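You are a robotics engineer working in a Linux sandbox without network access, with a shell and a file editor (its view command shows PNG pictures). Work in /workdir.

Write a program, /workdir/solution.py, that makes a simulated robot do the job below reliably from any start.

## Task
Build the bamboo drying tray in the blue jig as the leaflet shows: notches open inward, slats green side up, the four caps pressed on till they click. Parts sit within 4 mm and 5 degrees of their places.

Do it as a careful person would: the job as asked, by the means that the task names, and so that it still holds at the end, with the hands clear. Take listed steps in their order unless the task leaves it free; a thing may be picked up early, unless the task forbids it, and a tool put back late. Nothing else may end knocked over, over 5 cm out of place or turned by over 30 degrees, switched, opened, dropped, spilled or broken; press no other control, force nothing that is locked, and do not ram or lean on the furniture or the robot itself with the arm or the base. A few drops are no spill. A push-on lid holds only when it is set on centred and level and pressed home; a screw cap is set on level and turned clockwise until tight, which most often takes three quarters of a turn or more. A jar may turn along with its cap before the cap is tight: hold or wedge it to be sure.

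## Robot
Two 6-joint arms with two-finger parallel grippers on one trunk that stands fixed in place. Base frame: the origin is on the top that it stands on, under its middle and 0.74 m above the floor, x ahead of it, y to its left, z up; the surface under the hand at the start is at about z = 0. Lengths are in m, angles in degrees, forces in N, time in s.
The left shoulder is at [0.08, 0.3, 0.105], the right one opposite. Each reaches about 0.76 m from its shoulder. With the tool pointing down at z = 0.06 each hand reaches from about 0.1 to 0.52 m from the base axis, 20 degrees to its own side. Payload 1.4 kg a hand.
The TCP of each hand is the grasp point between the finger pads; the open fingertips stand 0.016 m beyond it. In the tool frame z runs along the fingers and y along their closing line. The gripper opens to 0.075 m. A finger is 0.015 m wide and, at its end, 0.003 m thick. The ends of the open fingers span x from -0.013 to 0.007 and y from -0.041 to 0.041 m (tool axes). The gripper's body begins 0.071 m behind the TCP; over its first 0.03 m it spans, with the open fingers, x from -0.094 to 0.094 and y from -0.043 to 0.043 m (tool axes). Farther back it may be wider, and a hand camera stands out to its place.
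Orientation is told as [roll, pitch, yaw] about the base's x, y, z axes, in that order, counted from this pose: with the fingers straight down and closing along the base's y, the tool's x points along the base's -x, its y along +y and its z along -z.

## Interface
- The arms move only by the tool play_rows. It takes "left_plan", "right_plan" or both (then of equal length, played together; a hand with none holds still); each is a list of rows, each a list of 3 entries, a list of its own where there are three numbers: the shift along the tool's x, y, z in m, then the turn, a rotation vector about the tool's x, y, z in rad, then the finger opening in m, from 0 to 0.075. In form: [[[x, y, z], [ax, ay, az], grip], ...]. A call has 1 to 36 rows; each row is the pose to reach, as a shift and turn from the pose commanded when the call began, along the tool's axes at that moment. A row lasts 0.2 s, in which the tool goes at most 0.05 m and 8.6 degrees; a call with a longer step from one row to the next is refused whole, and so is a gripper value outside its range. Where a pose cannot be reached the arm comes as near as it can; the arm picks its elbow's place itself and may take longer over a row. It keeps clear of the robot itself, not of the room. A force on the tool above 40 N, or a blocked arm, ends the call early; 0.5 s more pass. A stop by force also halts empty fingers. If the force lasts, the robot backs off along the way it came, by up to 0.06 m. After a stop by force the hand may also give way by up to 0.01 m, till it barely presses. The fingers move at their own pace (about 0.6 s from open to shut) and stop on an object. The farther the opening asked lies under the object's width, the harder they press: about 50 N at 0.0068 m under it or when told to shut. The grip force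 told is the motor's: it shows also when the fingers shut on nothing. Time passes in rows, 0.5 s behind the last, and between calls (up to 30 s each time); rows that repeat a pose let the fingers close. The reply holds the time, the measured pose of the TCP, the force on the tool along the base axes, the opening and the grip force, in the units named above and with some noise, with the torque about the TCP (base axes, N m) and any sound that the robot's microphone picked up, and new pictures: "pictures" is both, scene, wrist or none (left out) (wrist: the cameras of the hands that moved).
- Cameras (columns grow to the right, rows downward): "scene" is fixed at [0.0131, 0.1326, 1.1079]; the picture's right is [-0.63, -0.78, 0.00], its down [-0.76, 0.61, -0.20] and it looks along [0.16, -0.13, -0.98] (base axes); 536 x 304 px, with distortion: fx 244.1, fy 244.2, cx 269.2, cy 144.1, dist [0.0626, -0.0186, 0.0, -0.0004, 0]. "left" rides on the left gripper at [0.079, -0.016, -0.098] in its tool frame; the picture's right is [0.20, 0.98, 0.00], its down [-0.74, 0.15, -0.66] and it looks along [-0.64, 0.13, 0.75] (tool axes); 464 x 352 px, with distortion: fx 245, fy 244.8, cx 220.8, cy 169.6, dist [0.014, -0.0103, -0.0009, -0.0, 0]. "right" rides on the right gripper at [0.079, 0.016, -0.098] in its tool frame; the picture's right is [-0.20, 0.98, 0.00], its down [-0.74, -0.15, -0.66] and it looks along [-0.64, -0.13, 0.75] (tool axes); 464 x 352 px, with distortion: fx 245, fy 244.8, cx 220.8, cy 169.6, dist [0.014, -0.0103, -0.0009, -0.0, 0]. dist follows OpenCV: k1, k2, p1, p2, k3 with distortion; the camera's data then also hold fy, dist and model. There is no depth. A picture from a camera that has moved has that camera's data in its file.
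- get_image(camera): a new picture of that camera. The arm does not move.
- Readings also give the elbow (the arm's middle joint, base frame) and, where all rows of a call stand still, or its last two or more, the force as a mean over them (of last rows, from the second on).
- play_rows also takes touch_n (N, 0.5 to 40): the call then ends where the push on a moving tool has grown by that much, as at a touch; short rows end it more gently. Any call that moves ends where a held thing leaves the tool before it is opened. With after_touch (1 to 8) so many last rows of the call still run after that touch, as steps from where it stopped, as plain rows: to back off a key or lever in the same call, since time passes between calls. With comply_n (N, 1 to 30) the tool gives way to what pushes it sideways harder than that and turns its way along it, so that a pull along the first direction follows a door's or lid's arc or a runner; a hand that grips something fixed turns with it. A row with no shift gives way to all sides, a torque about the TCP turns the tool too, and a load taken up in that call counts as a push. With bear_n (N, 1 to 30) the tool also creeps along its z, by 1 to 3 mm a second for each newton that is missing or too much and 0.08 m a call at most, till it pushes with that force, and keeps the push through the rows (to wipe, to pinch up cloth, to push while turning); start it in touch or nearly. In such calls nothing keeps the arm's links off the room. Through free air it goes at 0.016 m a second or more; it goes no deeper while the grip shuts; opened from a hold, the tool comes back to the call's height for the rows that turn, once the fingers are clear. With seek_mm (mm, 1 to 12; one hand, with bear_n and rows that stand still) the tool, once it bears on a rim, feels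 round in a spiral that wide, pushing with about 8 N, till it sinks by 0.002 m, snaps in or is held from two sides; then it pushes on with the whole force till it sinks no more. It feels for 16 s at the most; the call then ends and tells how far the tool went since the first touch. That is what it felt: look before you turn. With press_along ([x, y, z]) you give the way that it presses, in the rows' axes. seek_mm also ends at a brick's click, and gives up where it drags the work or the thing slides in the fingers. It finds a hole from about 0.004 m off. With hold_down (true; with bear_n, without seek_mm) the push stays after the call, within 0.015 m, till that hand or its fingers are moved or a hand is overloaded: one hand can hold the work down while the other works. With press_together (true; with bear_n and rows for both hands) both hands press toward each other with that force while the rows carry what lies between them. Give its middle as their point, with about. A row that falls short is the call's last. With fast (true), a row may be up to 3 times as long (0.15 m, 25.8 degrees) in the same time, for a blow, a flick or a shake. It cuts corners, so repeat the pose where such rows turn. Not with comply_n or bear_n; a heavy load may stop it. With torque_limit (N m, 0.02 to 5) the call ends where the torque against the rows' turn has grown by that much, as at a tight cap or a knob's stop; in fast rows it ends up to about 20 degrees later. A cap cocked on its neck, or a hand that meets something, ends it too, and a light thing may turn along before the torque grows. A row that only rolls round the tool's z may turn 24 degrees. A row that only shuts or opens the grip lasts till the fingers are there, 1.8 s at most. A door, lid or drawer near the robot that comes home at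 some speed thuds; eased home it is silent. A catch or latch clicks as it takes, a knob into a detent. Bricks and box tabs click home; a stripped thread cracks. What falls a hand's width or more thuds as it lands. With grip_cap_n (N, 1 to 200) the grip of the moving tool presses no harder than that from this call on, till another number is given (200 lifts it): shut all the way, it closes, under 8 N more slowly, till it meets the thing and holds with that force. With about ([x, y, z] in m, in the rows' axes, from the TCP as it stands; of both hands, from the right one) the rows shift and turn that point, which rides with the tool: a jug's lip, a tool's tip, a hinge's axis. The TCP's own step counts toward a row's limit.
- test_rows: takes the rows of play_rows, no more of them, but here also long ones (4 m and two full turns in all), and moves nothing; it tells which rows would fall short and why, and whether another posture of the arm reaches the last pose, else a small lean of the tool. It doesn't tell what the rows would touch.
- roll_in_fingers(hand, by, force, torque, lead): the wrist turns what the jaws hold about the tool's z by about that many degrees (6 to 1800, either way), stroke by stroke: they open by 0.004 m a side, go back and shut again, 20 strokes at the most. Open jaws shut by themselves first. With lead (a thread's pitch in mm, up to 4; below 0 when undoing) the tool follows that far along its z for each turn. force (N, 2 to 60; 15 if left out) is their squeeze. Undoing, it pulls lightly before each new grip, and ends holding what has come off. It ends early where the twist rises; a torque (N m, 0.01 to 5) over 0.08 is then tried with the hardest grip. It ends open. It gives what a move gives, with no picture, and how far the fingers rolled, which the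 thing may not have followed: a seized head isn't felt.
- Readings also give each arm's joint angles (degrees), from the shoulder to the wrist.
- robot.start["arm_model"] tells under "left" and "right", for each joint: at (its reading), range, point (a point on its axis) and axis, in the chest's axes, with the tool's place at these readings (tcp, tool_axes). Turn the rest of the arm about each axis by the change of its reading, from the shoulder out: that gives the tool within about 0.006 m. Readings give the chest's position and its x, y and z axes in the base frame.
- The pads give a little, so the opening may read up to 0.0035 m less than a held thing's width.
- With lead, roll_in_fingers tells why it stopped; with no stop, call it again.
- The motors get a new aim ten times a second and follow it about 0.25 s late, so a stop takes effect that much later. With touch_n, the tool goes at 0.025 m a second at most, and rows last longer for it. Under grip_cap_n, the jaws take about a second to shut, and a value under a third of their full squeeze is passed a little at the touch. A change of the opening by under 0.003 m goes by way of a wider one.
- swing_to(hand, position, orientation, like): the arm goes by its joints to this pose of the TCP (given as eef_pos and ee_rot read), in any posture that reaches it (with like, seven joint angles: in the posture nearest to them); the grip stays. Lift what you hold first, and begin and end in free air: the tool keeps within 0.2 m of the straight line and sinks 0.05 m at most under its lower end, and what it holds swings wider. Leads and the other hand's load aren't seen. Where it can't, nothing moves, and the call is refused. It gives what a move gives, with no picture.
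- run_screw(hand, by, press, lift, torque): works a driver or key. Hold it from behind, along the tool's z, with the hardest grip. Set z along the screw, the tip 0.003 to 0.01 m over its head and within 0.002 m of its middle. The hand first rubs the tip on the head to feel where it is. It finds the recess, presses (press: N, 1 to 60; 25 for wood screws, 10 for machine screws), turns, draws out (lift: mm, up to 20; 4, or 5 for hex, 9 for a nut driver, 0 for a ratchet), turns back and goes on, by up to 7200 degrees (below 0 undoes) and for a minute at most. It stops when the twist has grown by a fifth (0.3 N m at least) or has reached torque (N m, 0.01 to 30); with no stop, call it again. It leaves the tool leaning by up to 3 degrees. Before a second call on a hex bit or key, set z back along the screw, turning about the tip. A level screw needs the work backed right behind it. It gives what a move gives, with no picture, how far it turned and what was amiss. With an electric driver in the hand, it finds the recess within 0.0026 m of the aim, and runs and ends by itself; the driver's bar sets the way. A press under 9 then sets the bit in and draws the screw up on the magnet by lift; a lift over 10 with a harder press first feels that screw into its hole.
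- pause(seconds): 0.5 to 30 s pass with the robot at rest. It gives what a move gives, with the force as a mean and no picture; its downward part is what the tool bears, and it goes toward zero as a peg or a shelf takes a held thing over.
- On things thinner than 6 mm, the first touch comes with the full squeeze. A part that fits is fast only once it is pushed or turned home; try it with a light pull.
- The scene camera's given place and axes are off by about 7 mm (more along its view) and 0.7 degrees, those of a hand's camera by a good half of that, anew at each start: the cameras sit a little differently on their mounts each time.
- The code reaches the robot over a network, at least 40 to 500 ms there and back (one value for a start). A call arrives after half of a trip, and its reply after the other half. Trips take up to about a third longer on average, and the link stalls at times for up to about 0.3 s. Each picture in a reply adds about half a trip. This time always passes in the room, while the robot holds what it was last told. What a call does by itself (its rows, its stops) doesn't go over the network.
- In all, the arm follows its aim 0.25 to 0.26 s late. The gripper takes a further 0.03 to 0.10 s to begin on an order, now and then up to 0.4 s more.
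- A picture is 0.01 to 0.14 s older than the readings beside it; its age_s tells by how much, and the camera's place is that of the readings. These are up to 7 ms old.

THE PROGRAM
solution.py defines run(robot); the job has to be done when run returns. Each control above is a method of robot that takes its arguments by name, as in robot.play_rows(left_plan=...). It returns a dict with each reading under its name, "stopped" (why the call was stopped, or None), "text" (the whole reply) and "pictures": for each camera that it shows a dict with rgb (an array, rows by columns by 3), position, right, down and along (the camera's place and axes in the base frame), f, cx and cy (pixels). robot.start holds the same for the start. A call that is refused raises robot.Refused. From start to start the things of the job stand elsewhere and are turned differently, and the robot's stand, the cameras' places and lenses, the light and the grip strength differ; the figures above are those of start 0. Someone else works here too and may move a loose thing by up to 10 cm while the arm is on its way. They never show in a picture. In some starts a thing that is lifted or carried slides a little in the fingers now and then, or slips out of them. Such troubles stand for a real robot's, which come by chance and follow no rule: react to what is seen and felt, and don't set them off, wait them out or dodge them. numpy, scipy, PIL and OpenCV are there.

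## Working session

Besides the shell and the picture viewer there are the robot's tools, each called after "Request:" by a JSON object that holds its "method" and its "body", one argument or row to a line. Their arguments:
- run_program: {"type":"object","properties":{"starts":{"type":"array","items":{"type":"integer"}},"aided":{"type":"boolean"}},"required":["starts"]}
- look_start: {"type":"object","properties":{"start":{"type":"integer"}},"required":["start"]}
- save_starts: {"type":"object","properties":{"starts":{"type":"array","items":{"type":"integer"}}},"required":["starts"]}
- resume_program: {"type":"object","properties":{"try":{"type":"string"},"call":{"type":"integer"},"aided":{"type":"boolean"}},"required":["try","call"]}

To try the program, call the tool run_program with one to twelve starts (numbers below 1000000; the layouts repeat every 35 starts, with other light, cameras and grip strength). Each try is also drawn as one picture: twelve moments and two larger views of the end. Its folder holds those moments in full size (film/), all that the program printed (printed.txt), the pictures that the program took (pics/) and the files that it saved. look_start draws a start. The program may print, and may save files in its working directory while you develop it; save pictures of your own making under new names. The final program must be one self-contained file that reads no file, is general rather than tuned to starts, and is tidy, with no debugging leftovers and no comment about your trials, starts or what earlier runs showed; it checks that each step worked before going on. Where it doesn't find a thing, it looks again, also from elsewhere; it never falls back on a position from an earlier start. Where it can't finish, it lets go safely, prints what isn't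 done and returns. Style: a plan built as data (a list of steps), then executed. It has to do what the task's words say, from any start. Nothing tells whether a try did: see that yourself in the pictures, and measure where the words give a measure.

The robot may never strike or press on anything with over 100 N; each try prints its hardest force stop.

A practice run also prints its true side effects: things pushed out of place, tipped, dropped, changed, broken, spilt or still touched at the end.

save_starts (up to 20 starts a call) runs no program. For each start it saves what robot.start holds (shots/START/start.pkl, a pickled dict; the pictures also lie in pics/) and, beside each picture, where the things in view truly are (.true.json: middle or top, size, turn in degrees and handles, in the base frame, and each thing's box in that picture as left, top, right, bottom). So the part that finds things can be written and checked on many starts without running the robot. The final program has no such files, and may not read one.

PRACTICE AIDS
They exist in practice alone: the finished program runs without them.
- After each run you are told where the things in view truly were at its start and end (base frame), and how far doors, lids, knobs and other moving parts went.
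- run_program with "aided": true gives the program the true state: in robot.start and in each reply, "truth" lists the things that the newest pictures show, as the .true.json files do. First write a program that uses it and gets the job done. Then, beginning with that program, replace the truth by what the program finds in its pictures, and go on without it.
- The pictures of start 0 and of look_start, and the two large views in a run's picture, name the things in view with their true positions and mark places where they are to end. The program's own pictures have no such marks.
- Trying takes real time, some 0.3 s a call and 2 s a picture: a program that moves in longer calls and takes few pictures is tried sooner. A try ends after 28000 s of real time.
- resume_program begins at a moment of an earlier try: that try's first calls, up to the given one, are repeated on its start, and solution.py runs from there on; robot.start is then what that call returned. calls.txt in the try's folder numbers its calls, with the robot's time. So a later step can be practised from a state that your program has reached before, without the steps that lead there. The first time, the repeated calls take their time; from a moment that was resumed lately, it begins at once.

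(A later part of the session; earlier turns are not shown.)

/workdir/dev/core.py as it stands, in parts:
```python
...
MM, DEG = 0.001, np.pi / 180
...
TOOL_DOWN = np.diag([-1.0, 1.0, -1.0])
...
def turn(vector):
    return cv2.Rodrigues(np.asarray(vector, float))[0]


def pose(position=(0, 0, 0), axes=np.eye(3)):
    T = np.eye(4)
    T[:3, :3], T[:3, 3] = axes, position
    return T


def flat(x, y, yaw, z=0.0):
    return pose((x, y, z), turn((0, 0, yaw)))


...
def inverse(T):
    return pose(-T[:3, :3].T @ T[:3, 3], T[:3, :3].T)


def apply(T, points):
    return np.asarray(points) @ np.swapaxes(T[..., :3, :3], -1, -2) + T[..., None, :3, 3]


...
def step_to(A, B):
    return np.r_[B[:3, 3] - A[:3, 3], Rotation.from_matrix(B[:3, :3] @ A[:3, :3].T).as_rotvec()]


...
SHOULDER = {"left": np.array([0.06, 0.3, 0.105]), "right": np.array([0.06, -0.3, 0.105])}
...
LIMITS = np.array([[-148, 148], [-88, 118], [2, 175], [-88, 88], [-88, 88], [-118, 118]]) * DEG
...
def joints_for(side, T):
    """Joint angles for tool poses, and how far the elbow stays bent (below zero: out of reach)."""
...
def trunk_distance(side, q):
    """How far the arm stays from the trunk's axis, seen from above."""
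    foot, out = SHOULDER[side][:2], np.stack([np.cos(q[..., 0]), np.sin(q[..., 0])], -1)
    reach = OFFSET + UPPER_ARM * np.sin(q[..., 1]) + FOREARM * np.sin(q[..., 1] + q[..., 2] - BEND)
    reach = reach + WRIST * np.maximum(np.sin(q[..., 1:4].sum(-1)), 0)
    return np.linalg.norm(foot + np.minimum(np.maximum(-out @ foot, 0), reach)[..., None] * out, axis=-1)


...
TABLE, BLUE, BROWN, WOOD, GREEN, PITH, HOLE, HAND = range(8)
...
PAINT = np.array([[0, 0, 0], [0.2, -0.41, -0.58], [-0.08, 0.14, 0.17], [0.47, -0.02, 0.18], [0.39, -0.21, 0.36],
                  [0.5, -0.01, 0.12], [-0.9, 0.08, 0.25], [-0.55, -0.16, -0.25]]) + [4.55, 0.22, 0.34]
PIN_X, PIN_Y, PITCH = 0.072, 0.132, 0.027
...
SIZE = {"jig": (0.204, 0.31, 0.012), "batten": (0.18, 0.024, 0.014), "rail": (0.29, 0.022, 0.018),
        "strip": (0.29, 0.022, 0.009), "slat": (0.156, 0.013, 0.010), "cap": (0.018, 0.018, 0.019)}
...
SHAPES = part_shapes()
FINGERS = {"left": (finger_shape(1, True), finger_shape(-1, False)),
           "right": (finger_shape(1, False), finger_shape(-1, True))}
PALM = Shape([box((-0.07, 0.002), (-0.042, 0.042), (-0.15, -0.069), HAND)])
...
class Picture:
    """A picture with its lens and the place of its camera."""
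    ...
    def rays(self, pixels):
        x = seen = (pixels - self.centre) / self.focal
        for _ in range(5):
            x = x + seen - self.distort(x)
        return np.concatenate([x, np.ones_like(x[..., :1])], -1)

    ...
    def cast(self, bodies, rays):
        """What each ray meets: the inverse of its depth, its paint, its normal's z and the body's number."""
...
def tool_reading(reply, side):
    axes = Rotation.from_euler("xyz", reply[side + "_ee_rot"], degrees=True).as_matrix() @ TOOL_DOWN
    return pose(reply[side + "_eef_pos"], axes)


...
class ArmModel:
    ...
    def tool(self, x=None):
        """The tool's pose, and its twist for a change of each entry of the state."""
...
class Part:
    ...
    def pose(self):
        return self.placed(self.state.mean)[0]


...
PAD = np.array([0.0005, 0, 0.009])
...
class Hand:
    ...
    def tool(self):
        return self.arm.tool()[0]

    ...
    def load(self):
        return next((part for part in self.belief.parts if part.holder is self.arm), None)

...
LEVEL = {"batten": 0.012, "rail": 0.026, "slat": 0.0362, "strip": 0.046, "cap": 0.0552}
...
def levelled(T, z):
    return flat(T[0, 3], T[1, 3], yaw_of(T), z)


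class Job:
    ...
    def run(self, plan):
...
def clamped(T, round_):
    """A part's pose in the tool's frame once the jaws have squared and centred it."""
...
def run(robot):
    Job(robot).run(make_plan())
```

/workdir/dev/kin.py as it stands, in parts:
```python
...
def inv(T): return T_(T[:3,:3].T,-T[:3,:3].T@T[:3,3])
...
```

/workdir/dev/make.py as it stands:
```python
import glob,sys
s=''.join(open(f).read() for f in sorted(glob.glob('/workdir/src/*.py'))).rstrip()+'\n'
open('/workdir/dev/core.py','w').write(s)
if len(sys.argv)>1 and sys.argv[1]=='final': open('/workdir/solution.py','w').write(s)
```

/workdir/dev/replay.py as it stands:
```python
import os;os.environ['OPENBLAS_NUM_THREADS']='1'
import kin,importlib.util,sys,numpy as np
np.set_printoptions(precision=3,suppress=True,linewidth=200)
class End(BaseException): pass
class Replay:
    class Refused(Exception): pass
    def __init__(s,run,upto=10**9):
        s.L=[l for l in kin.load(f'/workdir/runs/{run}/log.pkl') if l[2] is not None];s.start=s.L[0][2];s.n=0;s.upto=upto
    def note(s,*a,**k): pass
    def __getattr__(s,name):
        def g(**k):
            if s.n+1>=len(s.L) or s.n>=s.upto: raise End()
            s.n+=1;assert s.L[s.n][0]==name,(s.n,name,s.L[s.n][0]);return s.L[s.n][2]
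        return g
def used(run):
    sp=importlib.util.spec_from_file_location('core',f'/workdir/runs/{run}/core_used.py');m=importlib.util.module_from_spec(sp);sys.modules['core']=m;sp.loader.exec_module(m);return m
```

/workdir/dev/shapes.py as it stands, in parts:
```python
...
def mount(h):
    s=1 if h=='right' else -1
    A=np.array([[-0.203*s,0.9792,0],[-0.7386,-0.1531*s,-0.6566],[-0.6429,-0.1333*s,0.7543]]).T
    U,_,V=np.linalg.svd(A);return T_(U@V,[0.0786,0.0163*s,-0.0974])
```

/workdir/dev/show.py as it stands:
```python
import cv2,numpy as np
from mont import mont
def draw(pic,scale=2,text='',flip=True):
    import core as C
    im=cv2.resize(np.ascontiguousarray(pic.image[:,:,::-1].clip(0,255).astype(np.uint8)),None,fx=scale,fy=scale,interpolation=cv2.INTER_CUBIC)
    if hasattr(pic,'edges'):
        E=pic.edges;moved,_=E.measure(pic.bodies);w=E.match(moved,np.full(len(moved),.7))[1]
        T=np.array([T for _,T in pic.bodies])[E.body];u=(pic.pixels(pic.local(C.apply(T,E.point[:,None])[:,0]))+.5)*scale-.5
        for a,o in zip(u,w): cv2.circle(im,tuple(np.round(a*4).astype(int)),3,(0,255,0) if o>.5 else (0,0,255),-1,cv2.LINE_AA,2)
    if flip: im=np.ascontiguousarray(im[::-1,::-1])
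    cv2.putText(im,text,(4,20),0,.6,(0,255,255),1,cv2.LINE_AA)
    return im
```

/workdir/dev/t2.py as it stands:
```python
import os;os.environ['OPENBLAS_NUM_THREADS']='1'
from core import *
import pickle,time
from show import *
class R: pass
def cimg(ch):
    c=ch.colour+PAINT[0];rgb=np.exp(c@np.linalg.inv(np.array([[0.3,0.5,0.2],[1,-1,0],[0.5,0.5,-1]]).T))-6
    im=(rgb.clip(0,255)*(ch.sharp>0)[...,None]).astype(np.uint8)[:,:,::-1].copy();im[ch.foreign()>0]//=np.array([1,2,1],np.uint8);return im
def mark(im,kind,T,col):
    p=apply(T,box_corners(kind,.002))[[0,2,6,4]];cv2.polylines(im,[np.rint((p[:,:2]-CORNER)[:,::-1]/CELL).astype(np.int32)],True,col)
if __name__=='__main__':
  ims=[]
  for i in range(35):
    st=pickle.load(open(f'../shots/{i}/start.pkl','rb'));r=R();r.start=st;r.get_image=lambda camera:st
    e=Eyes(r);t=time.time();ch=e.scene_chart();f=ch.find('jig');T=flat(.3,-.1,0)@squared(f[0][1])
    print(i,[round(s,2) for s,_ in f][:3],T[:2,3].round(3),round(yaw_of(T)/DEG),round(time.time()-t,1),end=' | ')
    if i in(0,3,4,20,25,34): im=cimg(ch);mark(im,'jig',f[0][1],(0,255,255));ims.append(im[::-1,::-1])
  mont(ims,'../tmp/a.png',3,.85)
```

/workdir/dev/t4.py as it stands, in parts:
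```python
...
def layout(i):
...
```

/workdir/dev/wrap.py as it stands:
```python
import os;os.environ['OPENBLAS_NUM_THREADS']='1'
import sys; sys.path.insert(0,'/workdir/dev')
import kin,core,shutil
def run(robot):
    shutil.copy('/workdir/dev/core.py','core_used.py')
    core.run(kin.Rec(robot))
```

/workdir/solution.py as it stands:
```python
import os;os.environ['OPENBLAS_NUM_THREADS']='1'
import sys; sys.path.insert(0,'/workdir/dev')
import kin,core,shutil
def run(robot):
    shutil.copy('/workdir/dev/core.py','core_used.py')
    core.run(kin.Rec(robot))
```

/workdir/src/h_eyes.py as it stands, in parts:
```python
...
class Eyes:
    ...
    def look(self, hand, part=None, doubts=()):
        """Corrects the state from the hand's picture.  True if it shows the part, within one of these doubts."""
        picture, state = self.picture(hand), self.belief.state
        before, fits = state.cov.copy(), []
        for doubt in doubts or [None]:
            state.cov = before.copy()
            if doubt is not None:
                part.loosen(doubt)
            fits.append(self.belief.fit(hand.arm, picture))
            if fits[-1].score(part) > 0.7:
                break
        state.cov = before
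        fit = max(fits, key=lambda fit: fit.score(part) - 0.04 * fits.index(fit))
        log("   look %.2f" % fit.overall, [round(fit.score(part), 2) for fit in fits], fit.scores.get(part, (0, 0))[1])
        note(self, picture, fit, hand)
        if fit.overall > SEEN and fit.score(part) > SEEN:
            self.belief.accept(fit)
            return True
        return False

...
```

```bash
cd /workdir && cat > dev/fake.py <<'E'
"""kinematic stand-in with flat rendering: only for catching coding errors. usage: fake.py layout [event ...]"""
from replay import *
import time,pickle,copy
import core
from core import *
from t4 import layout
RGB=np.linalg.inv(np.array([[0.3,0.5,0.2],[1,-1,0],[0.5,0.5,-1]]).T)
class Fake:
    class Refused(Exception): pass
    def __init__(s,i,events={}):
        s.start=pickle.load(open(f'../shots/{i}/start.pkl','rb'));s.W,tb,_,_=layout(i);s.n=0;s.np=0;s.t=0;s.events=events;s.picks=0
        s.things=[['jig',np.eye(4),None]]+[[k,T,None] for k,T in tb]
        while sum(t[0]=='cap' for t in s.things)<4: s.things.append(['cap',flat(-.135,-.05*len(s.things)+.9,0),None])
        s.T={h:tool_reading(s.start,h) for h in SHOULDER};s.w={h:.075 for h in SHOULDER}
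        s.mount={h:inverse(s.T[h])@Picture(s.start['pictures'][h]).pose for h in SHOULDER};s.rng=np.random.default_rng(0);s.rays={}
        s.start=dict(s.start);s.start['pictures']=dict(s.start['pictures'],**{h:s.render(h) for h in SHOULDER})
    def world(s,t): return s.W@s.T[t[2]]@t[1] if t[2] else t[1]
    def render(s,h):
        s.np+=1;d=dict(s.start['pictures'][h]);C=s.T[h]@s.mount[h];d.update(position=C[:3,3],right=C[:3,0],down=C[:3,1],along=C[:3,2])
        p=Picture(d);p.pose=s.W@C;tool=s.W@s.T[h];w,H=p.size
        if h not in s.rays: s.rays[h]=p.rays(np.mgrid[0:H,0:w][::-1].reshape(2,-1).T*1.)
        bodies=[(SHAPES[t[0]],s.world(t)) for t in s.things]+[*zip(FINGERS[h],[tool@pose((0,k*s.w[h]/2,0)) for k in(1,-1)]),(PALM,tool)]
        near,paint,facing,_=p.cast(bodies,s.rays[h]);c=PAINT[paint]-(0.72*(1-np.abs(facing))*(paint<HOLE))[:,None]*[1,0,0]
        d['rgb']=(cv2.GaussianBlur((np.exp(c@RGB)-6).reshape(H,w,3),(0,0),.7)+s.rng.normal(0,1.5,(H,w,3))).clip(0,255).astype(np.uint8);return d
    def get_image(s,camera): return {'pictures':{camera:s.start['pictures']['scene'] if camera=='scene' else s.render(camera)}}
    def rest(s,t):
        T=s.world(t);t[2]=None;z=T[2,3];lv=np.array([0,.012]+[LEVEL[t[0]]]);t[1]=levelled(T,lv[np.abs(lv-z).argmin()])
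    def play_rows(s,pictures=None,left_plan=None,right_plan=None,**k):
        s.n+=1;h='left' if left_plan else 'right';rows=left_plan or right_plan;assert len(rows)<=36;T0=last=s.T[h];text='';stopped=None;s.t+=.2*len(rows)+.8
        held=[t for t in s.things if t[2]==h]
        for sh,ro,g in rows:
            T=T0@pose(sh,turn(ro));d=step_to(last,T);assert np.linalg.norm(d[:3])<.05 and np.linalg.norm(d[3:])<8.6*DEG and 0<=g<=.075,d;last=T
            q,bent=joints_for(h,T)
            if bent<0 or (q<LIMITS[:,0]-DEG).any() or (q>LIMITS[:,1]+DEG).any(): print('!! out of reach',np.degrees(q))
            if trunk_distance(h,q)<.1: print('!! trunk',trunk_distance(h,q))
        s.T[h]=T;tool=s.W@T
        if held and g>s.w[h]: s.rest(held[0]);held=[]
        if held and held[0][0]=='cap' and s.world(held[0])[2,3]<.052 and np.abs(np.abs(tool[:2,3])-[PIN_X,PIN_Y]).max()<.02: text='click'
        if not held and g<s.w[h]:
            for t in s.things[1:]:
                p=apply(inverse(t[1])@tool,[PAD+[0,0,.004]])[0];L,Wd,H=SIZE[t[0]]
                if not t[2] and abs(p[0])<L/2 and abs(p[1])<s.w[h]/2 and 0<p[2]<H+.001 and g<Wd<s.w[h]: t[1]=clamped(inverse(tool)@t[1],t[0]=='cap');t[2]=h;held=[t];s.picks+=1;s.since=s.n;break
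        for key in list(s.events):
            if s.events[key](s,h,held): del s.events[key];held=[t for t in s.things if t[2]==h];stopped='lost' if key.startswith('drop') else None
        s.w[h]=SIZE[held[0][0]][1]-.001 if held else g
        r={'stopped':stopped,'text':text,'pictures':{h:s.render(h)} if pictures and not stopped else {}}
        for h in SHOULDER: r.update({h+'_eef_pos':s.T[h][:3,3],h+'_ee_rot':Rotation.from_matrix(s.T[h][:3,:3]@TOOL_DOWN).as_euler('xyz',degrees=True),h+'_gripper_width':s.w[h],h+'_wrist_force':[0,0,0]})
        return r
if __name__=='__main__':
    f=Fake(int(sys.argv[1]));t=time.time();core.run(f);print('calls',f.n,'pics',f.np,'simtime',f.t,'cpu',time.time()-t)
E
cd dev && timeout 550 python3 fake.py 0 > ../tmp/o1 2>&1; head -c 9000 ../tmp/o1; echo ...; tail -30 ../tmp/o1
```

```text
fingers 0.9204553451801358
fingers 0.9205640247805332
jig view left 0.82
jig view left 0.91
jig view left 0.91
jig view right 0.94
jig view right 0.9
jig view right 0.85
  trial slat 0.95 [0.339 0.296] True True
  trial slat 0.95 [0.193 0.266] True True
  trial strip 0.94 [ 0.117 -0.365] True True
  trial batten 0.94 [0.213 0.053] True True
  trial slat 0.94 [0.029 0.287] True True
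  trial slat 0.94 [-0.231  0.277] True True
  trial slat 0.94 [0.156 0.296] True True
  trial slat 0.94 [0.117 0.256] True True
  trial slat 0.92 [0.079 0.28 ] True True
  trial strip 0.92 [-0.053 -0.292] False True
  trial batten 0.92 [ 0.146 -0.078] True True
  trial slat 0.92 [-0.081  0.25 ] True True
  trial slat 0.88 [-0.027  0.287] True True
  trial rail 0.88 [ 0.047 -0.208] True True
  trial rail 0.87 [ 0.049 -0.248] True True
  trial rail 0.74 [ 0.049 -0.249] False False
  trial rail 0.73 [ 0.046 -0.208] False False
  trial batten 0.61 [ 0.174 -0.378] False False
  trial batten 0.6 [-0.108 -0.292] False False
  trial strip 0.56 [0.212 0.057] False True
  trial batten 0.53 [ 0.045 -0.294] True False
  trial batten 0.51 [ 0.033 -0.351] False False
  trial strip 0.5 [ 0.149 -0.079] False True
  trial slat 0.24 [-0.234  0.164] False False
  trial cap 0.9 [ 0.28  -0.192] True True
  trial cap 0.89 [ 0.2   -0.095] True True
  trial cap 0.89 [ 0.232 -0.17 ] True True
  trial cap 0.86 [0.166 0.07 ] True True
the batten at x = +0.000, y = +0.132 of the jig: left cost 0.1 tilt 20 at 0.038 swing 0 opening 0.037 final True call 32
   look 0.92 [np.float64(0.94)] 169
   settle [-0. -0.  0. -0.  0.  0.] [-0.  0. -0.]
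   look 0.91 [np.float64(0.9)] 205
   settle [-0.  0.  0. -0.  0. -0.] [ 0. -0. -0.]
  at grasp [ 0. -0. -0. -0. -0.  0.]
  width 0.023 [0. 0. 0. 0. 0. 0.]
   look 0.91 [np.float64(0.89)] 203
   in hand [-0.1  0.  -0.  -0.  -0.1  0. ] [0.24 0.15 0.32 0.2  0.18 0.15]
   look 0.88 [np.float64(0.83)] 204
   in hand [ 0. -0.  0.  0.  0. -0.] [0.21 0.12 0.27 0.16 0.15 0.14]
   settle [-0. -0.  0. -0. -0.  0.] [-0.  0. -0.]
   look 0.88 [np.float64(0.82)] 203
   in hand [ 0.  0.  0.  0.  0. -0.] [0.21 0.11 0.26 0.14 0.15 0.14]
  miss [[-0.0, 0.0, 9.1], [-0.0, 0.0, 9.2]]
   settle [-0. -0.  0.  0. -0.  0.] [ 0. -0.  0.]
   look 0.90 [np.float64(0.84)] 178
   in hand [-0.  0. -0. -0.  0. -0.] [0.24 0.11 0.25 0.13 0.15 0.14]
  down [[-0.0, 0.0, -1.5], [-0.0, 0.0, -1.5]] [0, 0, 0]
   settle [-0. -0.  0.  0. -0.  0.] [ 0. -0.  0.]
   look 0.93 [np.float64(0.92)] 332
  result [[-0.0, 0.2, -0.2], [-0.0, 0.1, -0.2]] [0.16 0.3  0.34 0.37 0.27 0.25]
the batten at x = +0.000, y = -0.132 of the jig: right cost 0.5 tilt 0 at -0.034 swing 0 opening 0.037 final True call 46
   look 0.90 [np.float64(0.93)] 183
   settle [ 0. -0.  0. -0. -0.  0.] [-0.1 -0.   0. ]
   look 0.90 [np.float64(0.93)] 191
   settle [ 0. -0.  0.  0. -0.  0.] [-0. -0.  0.]
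  at grasp [-0. -0.  0. -0.  0. -0.]
  width 0.023 [0. 0. 0. 0. 0. 0.]
   look 0.90 [np.float64(0.93)] 158
   in hand [ 0.  0. -0. -0.  0.  0.] [0.19 0.14 0.32 0.21 0.15 0.15]
   look 0.91 [np.float64(0.93)] 114
   in hand [-0. -0. -0.  0. -0.  0.] [0.17 0.13 0.27 0.18 0.14 0.15]
   settle [ 0. -0.  0. -0. -0.  0.] [0.2 0.1 0.1]
   look 0.89 [np.float64(0.93)] 156
   in hand [-0. -0. -0.  0. -0. -0.] [0.17 0.11 0.25 0.15 0.14 0.14]
  miss [[-0.0, -0.0, 9.1], [-0.0, 0.0, 9.2]]
   settle [ 0.  0.  0.  0. -0.  0.] [0.2 0.1 0.1]
   look 0.90 [np.float64(0.93)] 145
   in hand [ 0.  0.  0. -0.  0.  0.] [0.19 0.1  0.25 0.14 0.14 0.14]
  down [[0.0, -0.0, -1.6], [0.0, 0.0, -1.5]] [0, 0, 0]
   settle [ 0. -0.  0. -0. -0.  0.] [0.2 0.1 0.1]
   look 0.93 [np.float64(0.92)] 330
  result [[-0.1, -0.1, -0.2], [-0.1, -0.0, -0.2]] [0.26 0.29 0.47 0.44 0.37 0.23]
the rail at x = +0.072, y = +0.000 of the jig: right cost 1.5 tilt 20 at -0.005 swing 0 opening 0.035 final True call 59
   look 0.91 [np.float64(0.88)] 411
   settle [ 0. -0.  0.  0. -0.  0.] [-0.1  0.   0. ]
   look 0.93 [np.float64(0.91)] 406
   settle [ 0. -0.  0.  0. -0.  0.] [-0.1  0.   0. ]
  at grasp [-0.1  0.   0.   0.   0.   0. ]
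  width 0.020999999999999998 [0. 0. 0. 0. 0. 0.]
   look 0.90 [np.float64(0.92)] 406
   in hand [ 0.  -0.  -0.1  0.   0.   0. ] [0.19 0.15 0.24 0.3  0.13 0.18]
   look 0.93 [np.float64(0.89)] 403
   in hand [-0. -0.  0. -0. -0.  0.] [0.17 0.13 0.21 0.27 0.12 0.16]
   settle [ 0. -0.  0. -0. -0.  0.] [-0.1 -0.  -0.1]
   look 0.93 [np.float64(0.89)] 409
   in hand [ 0.  0. -0.  0.  0.  0.] [0.17 0.13 0.2  0.24 0.11 0.15]
  miss [[-0.0, 0.0, 44.0], [0.0, 0.0, 44.0]]
   settle [ 0.  0.  0. -0. -0.  0.] [-0.1 -0.  -0.1]
   look 0.92 [np.float64(0.89)] 403
   in hand [-0. -0.  0.  0. -0. -0.] [0.17 0.12 0.2  0.22 0.11 0.15]
  down [[0.0, -0.0, -0.0], [-0.0, -0.0, 0.0]] [0, 0, 0]
   settle [ 0.  0.  0. -0. -0.  0.] [-0.1 -0.  -0.1]
   look 0.92 [np.float64(0.9)] 406
   in hand [ 0. -0.  0.  0.  0.  0.] [0.17 0.12 0.2  0.21 0.11 0.15]
  down [[-0.0, -0.0, 0.0], [0.0, -0.0, -0.0]] [0, 0, 0]
   settle [ 0. -0.  0. -0. -0.  0.] [-0. -0. -0.]
   look 0.92 [np.float64(0.89)] 406
   in hand [ 0.  0. -0. -0. -0.  0.] [0.17 0.12 0.2  0.2  0.11 0.14]
  down [[0.0, -0.0, -1.5], [0.0, -0.0, -1.5]] [0, 0, 0]
   settle [ 0. -0.  0. -0. -0.  0.] [-0. -0. -0.]
   look 0.94 [np.float64(0.94)] 982
  result [[0.1, -0.0, 0.1], [0.1, -0.0, -0.1]] [0.23 0.16 0.19 0.11 0.48 0.11]
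the rail at x = -0.072, y = +0.000 of the jig: right cost 3.5 tilt 10 at -0.004 swing 0 opening 0.035 final False call 73
   look 0.93 [np.float64(0.89)] 438
   settle [ 0. -0.  0.  0. -0.  0.] [ 0.1 -0.   0. ]
   look 0.93 [np.float64(0.9)] 446
   settle [ 0. -0.  0.  0. -0.  0.] [ 0.1 -0.   0. ]
  at grasp [ 0.1 -0.   0.  -0.  -0.  -0. ]
  width 0.020999999999999998 [0. 0. 0. 0. 0. 0.]
   look 0.94 [np.float64(0.92)] 422
   in hand [-0.1  0.  -0.  -0.  -0.   0. ] [0.19 0.14 0.25 0.34 0.14 0.15]
   look 0.93 [np.float64(0.92)] 423
   in hand [ 0.  0. -0. -0. -0.  0.] [0.17 0.13 0.21 0.31 0.12 0.14]
   settle [-0. -0.  0.  0.  0. -0.] [-0.  0. -0.]
   look 0.92 [np.float64(0.92)] 422
   in hand [-0. -0.  0.  0. -0. -0.] [0.17 0.12 0.2  0.28 0.12 0.13]
  down [[-0.0, 0.0, -1.5], [-0.0, 0.0, -1.5]] [0, 0, 0]
   settle [-0. -0.  0.  0.  0. -0.] [-0.  0. -0.]
   look 0.90 [np.float64(0.9)] 852
  result [[0.0, -0.0, -0.3], [0.0, -0.1, -0.4]] [0.71 0.88 0.64 0.45 0.18 0.2 ]
the rail at x = -0.072, y = +0.000 of the jig: right cost 0.4 tilt 20 at 0.075 swing 0 opening 0.035 final True call 85
   look 0.89 [np.float64(0.88)] 464
   settle [-0. -0.  0.  0.  0. -0.] [ 0.1  0.2 -0.1]
   look 0.90 [np.float64(0.89)] 496
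   settle [-0. -0.  0.  0.  0. -0.] [ 0.   0.1 -0.1]
  at grasp [ 0.   0.1 -0.1  0.  -0.   0. ]
  width 0.020999999999999998 [0. 0. 0. 0. 0. 0.]
   look 0.90 [np.float64(0.89)] 493
   in hand [-0.  -0.  -0.  -0.  -0.   0.1] [0.21 0.19 0.2  0.29 0.1  0.15]
   look 0.89 [np.float64(0.84)] 487
   in hand [ 0.  0.  0.  0.  0. -0.] [0.2  0.17 0.18 0.25 0.1  0.14]
   settle [ 0. -0.  0. -0. -0.  0.] [ 0.  0. -0.]
   look 0.89 [np.float64(0.84)] 485
   in hand [-0. -0.  0.  0. -0. -0.] [0.19 0.16 0.18 0.23 0.1  0.14]
  miss [[-0.1, -0.0, 44.0], [0.0, -0.0, 44.0]]
   settle [ 0. -0.  0. -0. -0.  0.] [0. 0. 0.]
   look 0.89 [np.float64(0.84)] 486
   in hand [ 0.  0. -0.  0.  0. -0.] [0.19 0.15 0.18 0.22 0.1  0.13]
  down [[0.0, -0.0, -0.0], [0.0, -0.0, 0.0]] [0, 0, 0]
   settle [ 0. -0.  0.  0. -0.  0.] [0. 0. 0.]
   look 0.89 [np.float64(0.84)] 469
   in hand [-0.  0. -0. -0. -0.  0.] [0.19 0.15 0.18 0.2  0.09 0.13]
  down [[0.0, -0.0, 0.0], [0.0, -0.0, -0.0]] [0, 0, 0]
   settle [ 0. -0.  0. -0. -0.  0.] [0. 0. 0.]
   look 0.89 [np.float64(0.85)] 433
   in hand [-0.  0. -0. -0. -0.  0.] [0.19 0.14 0.17 0.2  0.09 0.13]
  down [[0.0, 0.0, -1.5], [-0.0, 0.0, -1.5]] [0, 0, 0]
   settle [ 0. -0.  0. -0. -0.  0.] [0. 0. 0.]
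   look 0.91 [np.float64(0.87)] 699
  result [[0.0, -0.0, -0.1], [0.2, -0.0, -0.2]] [0.24 0.2  0.26 0.17 0.49 0.13]
the slat at x = +0.000, y = -0.108 of the jig: right cost 1.4 tilt 36 at -0.010 swing 0 opening 0.026 final True call 100
   look 0.94 [np.float64(0.92)] 281
   settle [ 0. -0.  0. -0. -0.  0.] [-0.1 -0.1 -0.2]
   look 0.95 [np.float64(0.95)] 263
   settle [ 0. -0.  0. -0. -0.  0.] [-0.1 -0.1 -0.1]
  at grasp [-0.1 -0.1 -0.1 -0.   0.  -0. ]
  width 0.012 [0. 0. 0. 0. 0. 0.]
   look 0.95 [np.float64(0.94)] 131
   in hand [ 0.2 -0.   0.  -0.   0.   0.1] [0.33 0.16 0.39 0.32 0.3  0.25]
   look 0.94 [np.float64(0.94)] 126
   in hand [ 0.  0.  0. -0.  0.  0.] [0.28 0.14 0.32 0.3  0.25 0.22]
   settle [ 0. -0.  0.  0. -0.  0.] [-0.1 -0.1 -0. ]
   look 0.93 [np.float64(0.94)] 124
   in hand [ 0. -0.  0. -0.  0.  0.] [0.26 0.13 0.3  0.28 0.23 0.2 ]
  miss [[0.0, 0.0, 11.1], [0.0, 0.0, 11.1]]
   settle [ 0. -0.  0.  0. -0.  0.] [-0.1 -0.  -0. ]
   look 0.93 [np.float64(0.93)] 89
   in hand [-0. -0. -0. -0. -0.  0.] [0.37 0.13 0.32 0.27 0.26 0.2 ]
  down [[0.0, -0.0, -1.5], [0.0, -0.0, -1.5]] [0, 0, 0]
   settle [ 0. -0.  0.  0. -0.  0.] [-0. -0. -0.]
   look 0.91 [np.float64(0.93)] 18...
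   look 0.92 [np.float64(0.93)] 188
  result [[0.3, -0.1, -0.2], [0.3, -0.1, -0.0]] [0.61 0.47 0.58 1.03 0.7  0.57]
the strip at x = +0.072, y = +0.000 of the jig: right cost 0.6 tilt 28 at 0.076 swing 0 opening 0.035 final True call 217
   look 0.94 [np.float64(0.92)] 86
   settle [-0. -0.  0.  0. -0. -0.] [ 0. -0.  0.]
   look 0.93 [np.float64(0.91)] 148
   settle [-0. -0.  0.  0. -0. -0.] [ 0. -0.  0.]
  at grasp [ 0. -0.  0. -0. -0. -0.]
  width 0.020999999999999998 [0. 0. 0. 0. 0. 0.]
   look 0.93 [np.float64(0.91)] 168
   in hand [ 0. -0.  0. -0.  0.  0.] [0.33 0.22 0.42 0.31 0.22 0.2 ]
   look 0.92 [np.float64(0.84)] 169
   in hand [-0. -0. -0. -0. -0.  0.] [0.3  0.2  0.38 0.28 0.2  0.18]
   settle [ 0. -0.  0.  0. -0.  0.] [-0. -0. -0.]
   look 0.90 [np.float64(0.84)] 171
   in hand [ 0. -0.  0. -0.  0.  0.] [0.27 0.19 0.35 0.27 0.18 0.17]
  miss [[-0.0, 0.0, 24.0], [-0.1, 0.0, 24.0]]
   settle [ 0. -0.  0. -0. -0.  0.] [-0. -0. -0.]
   look 0.92 [np.float64(0.82)] 172
   in hand [-0. -0. -0. -0.  0.  0.] [0.26 0.18 0.33 0.25 0.17 0.16]
  down [[0.1, 0.0, 0.0], [0.1, 0.0, -0.0]] [0, 0, 0]
   settle [ 0. -0.  0. -0. -0.  0.] [-0.1 -0.  -0. ]
   look 0.93 [np.float64(0.88)] 157
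   in hand [-0.  0.  0.  0. -0. -0.] [0.24 0.17 0.31 0.24 0.15 0.16]
  down [[-0.1, 0.0, -1.6], [-0.0, 0.0, -1.6]] [0, 0, 0]
   settle [ 0. -0.  0. -0. -0.  0.] [-0.1 -0.  -0. ]
   look 0.92 [np.float64(0.95)] 511
  result [[-0.1, -0.0, -0.1], [-0.0, -0.0, 0.1]] [0.3  0.98 0.27 0.35 0.45 0.34]
Not done: the strip at x = -0.072, y = +0.000 of the jig
calls 232 pics 135 simtime 909.4000000000009 cpu 172.14034914970398
```

```bash
cd /workdir && sed -i '/^FEET += \[(bar(0.036/d' src/f_room.py && sed -i 's/\[round(fit.score(part), 2) for fit in fits\]/[round(float(fit.score(part)), 2) for fit in fits]/' src/h_eyes.py
python3 dev/make.py && cp dev/wrap.py solution.py
```

```text
(no output)
```

Request:
{"method": "run_program", "body": {
  "starts": [0,4,2],
  "aided": true
}}

```text
start 0: the program ran to its end; ended at 438 s after 99 calls; force stops 0; side effects: none; picture: runs/010_start0/film.png
truly, at the start (base frame, m): pinned foot batten middle [0.38, -0.184, 0.028], turned 1.0 degrees; notched rail middle [0.281, -0.314, 0.009], turned 1.0 degrees; brown cover strip middle [0.182, -0.397, 0.005], turned -1.0 degrees; pinned foot batten middle [0.447, -0.053, 0.028], turned -178.0 degrees; notched rail middle [0.284, -0.356, 0.009], turned 0.0 degrees; brown cover strip middle [0.351, -0.47, 0.005], turned -10.0 degrees; green bamboo slat middle [0.153, 0.144, 0.005], turned 1.0 degrees; green bamboo slat middle [0.207, 0.181, 0.005], turned -6.0 degrees; green bamboo slat middle [0.003, 0.171, 0.005], turned 9.0 degrees; green bamboo slat middle [0.262, 0.181, 0.005], turned -1.0 degrees; green bamboo slat middle [0.313, 0.174, 0.005], turned 4.0 degrees; green bamboo slat middle [0.351, 0.15, 0.005], turned 3.0 degrees; green bamboo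 slat middle [0.39, 0.19, 0.005], turned -3.0 degrees; green bamboo slat middle [0.426, 0.16, 0.005], turned -1.0 degrees; green bamboo slat middle [0.572, 0.191, 0.005], turned 46.0 degrees; bamboo pin cap middle [0.434, -0.2, 0.01], turned 79.0 degrees
truly, at the end (base frame, m): pinned foot batten middle [0.231, -0.236, 0.04], turned -90.0 degrees; notched rail middle [0.281, -0.314, 0.009], turned 1.0 degrees; brown cover strip middle [0.182, -0.397, 0.005], turned -1.0 degrees; pinned foot batten middle [0.231, 0.027, 0.04], turned -90.0 degrees; notched rail middle [0.284, -0.356, 0.009], turned 0.0 degrees; brown cover strip middle [0.351, -0.47, 0.005], turned -10.0 degrees; green bamboo slat middle [0.153, 0.144, 0.005], turned 1.0 degrees; green bamboo slat middle [0.207, 0.181, 0.005], turned -6.0 degrees; green bamboo slat middle [0.003, 0.171, 0.005], turned 9.0 degrees; green bamboo slat middle [0.262, 0.181, 0.005], turned -1.0 degrees; green bamboo slat middle [0.313, 0.174, 0.005], turned 4.0 degrees; green bamboo slat middle [0.351, 0.15, 0.005], turned 3.0 degrees; green bamboo slat middle [0.39, 0.19, 0.005], turned -3.0 degrees; green bamboo slat middle [0.426, 0.16, 0.005], turned -1.0 degrees; green bamboo slat middle [0.572, 0.191, 0.005], turned 46.0 degrees; bamboo pin cap middle [0.434, -0.2, 0.01], turned 79.0 degrees

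   settle [ 0.01 -1.8  -7.17  9.21  0.08  0.34] [ 1.3  0.3 36.1]
   look 0.74 [0.75] 553
   settle [-1.000e-02 -3.790e+00 -1.056e+01  1.463e+01  1.800e-01  4.100e-01] [ 1.2  0.5 56. ]
  at grasp [ 1.2  0.5 56.   0.2  0.2 -0.4]
  width 0.0002 [-0.  -0.1 -0.  -0.   0.  -0. ]
TROUBLE the fingers did not get the rail
   settle [ -0.07   0.66 -10.97  11.16   0.34   0.23] [ 0.3  0.7 46.7]
the rail at x = +0.072, y = +0.000 of the jig: right cost 1.1 tilt 0 at -0.089 swing 0 opening 0.035 final True call 74
   look 0.77 [0.84] 480
   settle [-0.14 -2.59 -9.26 12.35  0.2   0.24] [-1.2  0.3 47.9]
   look 0.77 [0.79] 545
   settle [-0.04 -3.67 -8.81 12.92  0.17  0.16] [-0.4  0.3 48.7]
  at grasp [-0.4  0.3 48.7  0.3  0.4 -0.2]
  width 0.0002 [-0.1 -0.  -0.1 -0.  -0.  -0. ]
TROUBLE the fingers did not get the rail
   settle [  0.25  -0.   -10.45  11.15   0.27   0.56] [-0.1  1.6 46.4]
the rail at x = +0.072, y = +0.000 of the jig: right cost 1.1 tilt 0 at -0.089 swing 0 opening 0.035 final True call 80
   look 0.72 [0.81] 492
   settle [-0.04 -2.51 -9.29 12.33  0.2   0.03] [-1.1  0.4 47.6]
   look 0.74 [0.78] 547
   settle [  0.13  -3.54 -10.65  15.15   0.42   0.12] [-0.7  1.5 56. ]
  at grasp [-0.7  1.5 56.   0.5  0.9  0. ]
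  width 0.0 [-0.1  0.3 -0.1 -0.   0.1  0.1]
TROUBLE the fingers did not get the rail
   settle [ -0.13   0.62 -11.16  11.7    0.4    0.18] [-1.4  0.8 48.1]
the rail at x = +0.072, y = +0.000 of the jig: right cost 1.1 tilt 0 at -0.089 swing 0 opening 0.035 final True call 86
   look 0.68 [0.77] 413
   settle [  0.29  -1.87 -18.85  22.63   0.59   0.64] [-2.3  2.7 88.8]
   look 0.69 [0.79] 448
   settle [-2.000e-02 -4.030e+00 -1.790e+01  2.353e+01  7.300e-01  2.200e-01] [-1.7  2.  89.6]
  at grasp [-1.7  2.  89.6  0.8  1.7 -0.2]
  width 0.0 [ 0.   0.3  0.   0.  -0.   0. ]
TROUBLE the fingers did not get the rail
   settle [-0.37  0.83 -4.7   4.11  0.05 -0.27] [ 1.7 -1.2 18.3]
the rail at x = +0.072, y = +0.000 of the jig: right cost 1.1 tilt 0 at -0.089 swing 0 opening 0.035 final True call 92
   look 0.74 [0.76] 545
   settle [-0.29 -1.34 -7.22  8.33 -0.01 -0.4 ] [ 5.1 -1.7 34.6]
   look 0.76 [0.78] 559
   settle [-2.200e-01 -3.410e+00 -1.060e+01  1.387e+01  1.000e-02 -4.000e-01] [ 4.4 -1.4 54.6]
  at grasp [ 4.4 -1.4 54.6 -0.  -0.2  0.2]
  width 0.0 [ 0.  -0.  -0.1 -0.  -0.  -0. ]
TROUBLE the fingers did not get the rail
   settle [ -0.3    0.4  -10.64  10.52  -0.35  -0.2 ] [ 2.1 -2.4 45.8]
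Not done: the rail at x = +0.072, y = +0.000 of the jig

start 4: the program ran to its end; ended at 863 s after 176 calls; force stops 0; side effects: none; picture: runs/010_start4/film.png
truly, at the start (base frame, m): pinned foot batten middle [0.43, -0.028, 0.028], turned 3.0 degrees; notched rail middle [0.326, -0.263, 0.009], turned -1.0 degrees; brown cover strip middle [0.319, -0.362, 0.005], turned 1.0 degrees; pinned foot batten middle [0.487, -0.025, 0.028], turned 0.0 degrees; notched rail middle [0.283, -0.313, 0.009], turned -2.0 degrees; brown cover strip middle [0.286, -0.41, 0.005], turned 3.0 degrees; green bamboo slat middle [0.136, 0.047, 0.005], turned 7.0 degrees; green bamboo slat middle [0.226, 0.234, 0.005], turned 2.0 degrees; green bamboo slat middle [0.274, 0.211, 0.005], turned -1.0 degrees; green bamboo slat middle [0.323, 0.216, 0.005], turned -4.0 degrees; green bamboo slat middle [0.364, 0.218, 0.005], turned 5.0 degrees; green bamboo slat middle [0.424, 0.215, 0.005], turned -16.0 degrees; green bamboo slat middle [0.48, 0.099, 0.005], turned -90.0 degrees; green bamboo slat middle [0.49, 0.263, 0.005], turned -9.0 degrees; green bamboo slat middle [0.596, 0.277, 0.005], turned 53.0 degrees; bamboo pin cap middle [0.427, -0.187, 0.01], turned -131.0 degrees
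truly, at the end (base frame, m): pinned foot batten middle [0.283, 0.077, 0.04], turned 90.0 degrees; notched rail middle [0.355, -0.056, 0.035], turned 90.0 degrees; brown cover strip middle [0.319, -0.362, 0.005], turned 1.0 degrees; pinned foot batten middle [0.283, -0.187, 0.04], turned -90.0 degrees; notched rail middle [0.211, -0.055, 0.035], turned -90.0 degrees; brown cover strip middle [0.286, -0.41, 0.005], turned 3.0 degrees; green bamboo slat middle [0.136, 0.047, 0.005], turned 7.0 degrees; green bamboo slat middle [0.226, 0.234, 0.005], turned 2.0 degrees; green bamboo slat middle [0.274, 0.211, 0.005], turned -1.0 degrees; green bamboo slat middle [0.26, -0.038, 0.017], turned 0.0 degrees; green bamboo slat middle [0.364, 0.218, 0.005], turned 5.0 degrees; green bamboo slat middle [0.424, 0.215, 0.005], turned -16.0 degrees; green bamboo slat middle [0.48, 0.099, 0.005], turned -90.0 degrees; green bamboo slat middle [0.284, -0.164, 0.041], turned 89.0 degrees; green bamboo slat middle [0.596, 0.277, 0.005], turned 53.0 degrees; bamboo pin cap middle [0.561, -0.006, 0.01], turned 133.0 degrees
0.05  0.2  -0.26  0.18  0.04 -0.1 ] [0.7 0.4 0.6]
   look 0.76 [0.8] 160
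   settle [ 0.01  0.25 -0.48  0.27  0.1  -0.05] [1.  1.1 1.4]
  at grasp [1.  1.1 1.4 0.  0.1 0.1]
  width 0.0115 [ 0.3 -0.5 -0.1 -0.1  0.  -0.1]
   look 0.73 [0.61, 0.58] 153
   in hand [-0.6  0.   0.3  0.1 -0.2 -0. ] [0.38 0.17 0.56 0.38 0.36 0.2 ]
   look 0.75 [0.62, 0.62] 155
   in hand [-0.2  0.   0.2  0.  -0.2 -0. ] [0.36 0.15 0.53 0.37 0.31 0.18]
   settle [ 0.01  0.26 -0.1   0.02  0.09 -0.18] [ 0.1  0.2 -0.5]
   look 0.77 [0.82] 119
   in hand [ 0.3  0.1 -0.5  0.3  0.2  0. ] [0.33 0.14 0.49 0.36 0.27 0.18]
  miss [[-0.5, 0.6, 10.2], [-0.5, 0.5, 11.4]]
   settle [-0.04  0.06 -0.44  0.28  0.15 -0.18] [0.8 0.7 1.6]
   look 0.77 [0.83] 76
   in hand [-0.  -0.   0.   0.  -0.1  0. ] [0.42 0.14 0.5  0.37 0.28 0.18]
  down [[0.8, 0.6, 0.4], [0.8, 0.3, 0.1]] [1.1, 2.6, 2.5]
   settle [ 0.02  0.43  0.4  -0.11 -0.1   0.18] [-1.1 -1.  -3.5]
   look 0.81 [0.8] 196
  result [[3.2, 3.1, -3.8], [3.2, 3.7, -4.8]] [0.7  0.52 0.71 1.03 0.73 0.54]
the slat at x = +0.000, y = -0.108 of the jig: right cost 0.0 tilt 20 at 0.026 swing 0 opening 0.026 final True call 162
   look 0.76 [0.71] 163
   settle [-0.05  0.15 -0.11  0.01 -0.    0.05] [ 0.5  0.1 -0. ]
   look 0.78 [0.79] 125
   settle [-0.07  0.14 -0.25  0.14 -0.07 -0.04] [ 0.9 -0.   0.7]
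  at grasp [ 0.9 -0.   0.7 -0.1 -0.  -0.1]
  width 0.012 [-0.2  0.1 -0.  -0.  -0.1 -0. ]
   look 0.73 [0.48, 0.47] 183
   in hand [-0.6  0.3 -0.  -0.2  1.3 -0.6] [0.48 0.18 0.59 0.37 0.54 0.22]
   look 0.73 [0.49, 0.51] 178
   in hand [ 0.1  0.  -0.1 -0.   0.1  0.1] [0.45 0.17 0.56 0.37 0.5  0.21]
   settle [-0.08  0.21 -0.26  0.23  0.07 -0.13] [ 0.1 -0.1 -0.1]
   look 0.75 [0.49, 0.52] 174
   in hand [-0.1  0.   0.  -0.   0.   0. ] [0.44 0.16 0.56 0.37 0.5  0.2 ]
  miss [[-0.2, 1.0, 10.6], [-0.2, 0.4, 11.3]]
   settle [-0.01  0.17 -0.25  0.28 -0.02  0.16] [0.1 0.  0.4]
   look 0.75 [0.46, 0.44] 178
   in hand [ 0.   0.  -0.  -0.   0.1  0. ] [0.43 0.16 0.55 0.37 0.49 0.2 ]
  miss [[0.3, -0.6, 11.5], [0.3, 0.0, 11.9]]
   settle [-0.09 -0.38 -0.41 -0.   -0.26 -0.13] [2.5 0.5 3.2]
   look 0.77 [0.55, 0.59] 140
   in hand [ 2.5  0.  -1.5  0.4  2.1  0.6] [1.14 0.22 0.93 0.49 0.5  0.28]
  down [[0.1, -0.4, 1.0], [0.1, 1.3, 4.3]] [-3.2, -2.4, 2.0]
   settle [ 0.27  0.46  0.3  -0.04 -0.24  0.25] [-1.5 -0.5 -3.2]
   look 0.81 [0.83] 190
  result [[3.6, 2.4, -3.9], [3.6, 3.4, -3.4]] [0.79 0.61 0.86 1.03 0.73 0.54]
Not done: the slat at x = +0.000, y = -0.108 of the jig

start 2: the program ran to its end; ended at 839 s after 186 calls; force stops 0; side effects: none; picture: runs/010_start2/film.png
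truly, at the start (base frame, m): pinned foot batten middle [0.439, 0.184, 0.028], turned 11.0 degrees; notched rail middle [0.283, -0.199, 0.009], turned -1.0 degrees; brown cover strip middle [0.39, -0.311, 0.005], turned -2.0 degrees; pinned foot batten middle [0.498, 0.033, 0.028], turned 1.0 degrees; notched rail middle [0.384, -0.263, 0.009], turned 1.0 degrees; brown cover strip middle [0.376, -0.357, 0.005], turned 0.0 degrees; green bamboo slat middle [0.239, 0.287, 0.005], turned -6.0 degrees; green bamboo slat middle [0.279, 0.263, 0.005], turned 0.0 degrees; green bamboo slat middle [0.327, 0.289, 0.005], turned 5.0 degrees; green bamboo slat middle [0.371, 0.303, 0.005], turned -1.0 degrees; green bamboo slat middle [0.137, 0.184, 0.005], turned 174.0 degrees; green bamboo slat middle [0.548, 0.086, 0.005], turned -3.0 degrees; green bamboo slat middle [0.5, 0.285, 0.005], turned 0.0 degrees; green bamboo slat middle [0.542, 0.269, 0.005], turned 2.0 degrees; green bamboo slat middle [0.598, 0.334, 0.005], turned -180.0 degrees; bamboo pin cap middle [0.571, -0.088, 0.01], turned 10.0 degrees
truly, at the end (base frame, m): pinned foot batten middle [0.33, -0.138, 0.04], turned 90.0 degrees; notched rail middle [0.402, -0.006, 0.035], turned 90.0 degrees; brown cover strip middle [0.39, -0.311, 0.005], turned -2.0 degrees; pinned foot batten middle [0.33, 0.126, 0.04], turned 90.0 degrees; notched rail middle [0.258, -0.006, 0.035], turned -90.0 degrees; brown cover strip middle [0.376, -0.357, 0.005], turned 0.0 degrees; green bamboo slat middle [0.239, 0.287, 0.005], turned -6.0 degrees; green bamboo slat middle [0.279, 0.263, 0.005], turned 0.0 degrees; green bamboo slat middle [0.331, -0.114, 0.041], turned -90.0 degrees; green bamboo slat middle [0.33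, -0.116, 0.051], turned 90.0 degrees; green bamboo slat middle [0.137, 0.184, 0.005], turned 174.0 degrees; green bamboo slat middle [0.548, 0.086, 0.005], turned -3.0 degrees; green bamboo slat middle [0.5, 0.285, 0.005], turned 0.0 degrees; green bamboo slat middle [0.542, 0.269, 0.005], turned 2.0 degrees; green bamboo slat middle [0.598, 0.334, 0.005], turned -180.0 degrees; bamboo pin cap middle [0.571, -0.088, 0.01], turned 10.0 degrees
18  0.5  -0.09  0.14  0.29  0.02] [-0.1 -0.4 -2. ]
   look 0.79 [0.61, 0.83] 169
  result [[-8.2, -9.1, -11.2], [-8.2, -9.7, -11.3]] [1.9  1.83 2.05 3.77 2.15 1.84]
the slat at x = +0.000, y = -0.108 of the jig: right cost 0.0 tilt 20 at -0.026 swing 0 opening 0.073 final True call 164
   look 0.74 [0.07, 0.63] 58
TROUBLE the slat has been moved
   settle [ 0.06  0.08  0.4  -0.06  0.13 -0.15] [-1.6 -0.5 -2.2]
the slat at x = +0.000, y = -0.108 of the jig: left cost 1.5 tilt 20 at 0.026 swing 0 opening 0.026 final True call 167
   look 0.82 [0.93] 320
   settle [-0.02 -0.12  0.26 -0.26  0.1  -0.1 ] [-0.8  0.  -1. ]
   look 0.77 [0.84] 347
   settle [ 0.08 -0.5   0.04  0.21  0.17  0.13] [-0.9  0.8  2.2]
  at grasp [-0.9  0.8  2.2  0.2 -0.2 -0. ]
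  width 0.0118 [-0.3 -0.  -0.7 -0.1  0.2  0. ]
   look 0.79 [0.83] 199
   in hand [-0.1 -0.   0.1 -0.1 -0.1  0.2] [0.39 0.16 0.51 0.36 0.39 0.2 ]
   look 0.81 [0.85] 204
   in hand [-0.3  0.2  0.6  0.1 -0.2  0.1] [0.3  0.13 0.44 0.33 0.31 0.18]
   settle [-0.06 -0.09 -0.22  0.22 -0.08  0.06] [-0.5 -0.6  2.1]
   look 0.78 [0.8] 197
   in hand [-0.1  0.   0.2  0.1 -0.3  0. ] [0.29 0.13 0.4  0.33 0.28 0.18]
  miss [[-1.4, -1.4, 13.5], [-1.4, -0.5, 12.8]]
   settle [ 0.03 -0.26  0.7  -0.4   0.07  0.18] [ 0.2  1.1 -1. ]
   look 0.80 [0.85] 206
   in hand [-0.2  0.   0.1  0.1 -0.2  0. ] [0.29 0.12 0.39 0.31 0.28 0.17]
  miss [[0.3, 0.8, 10.0], [0.3, 1.2, 9.5]]
   settle [ 0.08 -0.15  0.07 -0.11 -0.11  0.02] [ 0.5 -0.1  1. ]
   look 0.81 [0.82] 204
   in hand [-0.   0.   0.1 -0.  -0.1  0. ] [0.29 0.12 0.38 0.3  0.29 0.17]
  miss [[1.1, 0.4, 12.3], [1.1, 0.2, 12.0]]
   settle [ 0.03 -0.14  0.18  0.17  0.01 -0.07] [-0.4  1.2  0.3]
   look 0.81 [0.84] 206
   in hand [-0.1  0.   0.1  0.  -0.1 -0. ] [0.28 0.12 0.38 0.29 0.29 0.16]
  miss [[0.2, 1.7, 11.3], [0.2, 1.2, 11.2]]
   settle [-0.03  0.21 -0.89  0.77 -0.03 -0.17] [-0.3 -0.3  2.2]
   look 0.79 [0.77] 208
   in hand [-0.  -0.   0.1 -0.  -0.1  0. ] [0.28 0.12 0.37 0.29 0.28 0.16]
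  miss [[-0.9, -0.2, 13.4], [-0.9, -0.4, 13.5]]
   settle [ 0.04 -0.91 -0.52  0.37  0.14 -0.04] [ 1.3 -0.9  9.7]
   look 0.79 [0.72] 187
   in hand [-0.   0.  -0.  -0.  -0.1  0. ] [0.3  0.12 0.38 0.28 0.29 0.16]
  down [[1.0, -1.5, 9.9], [1.1, -1.5, 7.8]] [-0.5, 1.6, 2.4]
   settle [ 0.12 -0.1   0.31 -0.11 -0.07  0.18] [ 0.5  1.1 -0.7]
   look 0.72 [0.64, 0.8] 192
  result [[4.6, -6.5, 4.0], [4.7, -10.7, -0.2]] [1.12 0.87 0.84 2.71 1.81 1.64]
Not done: the slat at x = +0.000, y = -0.108 of the jig
```

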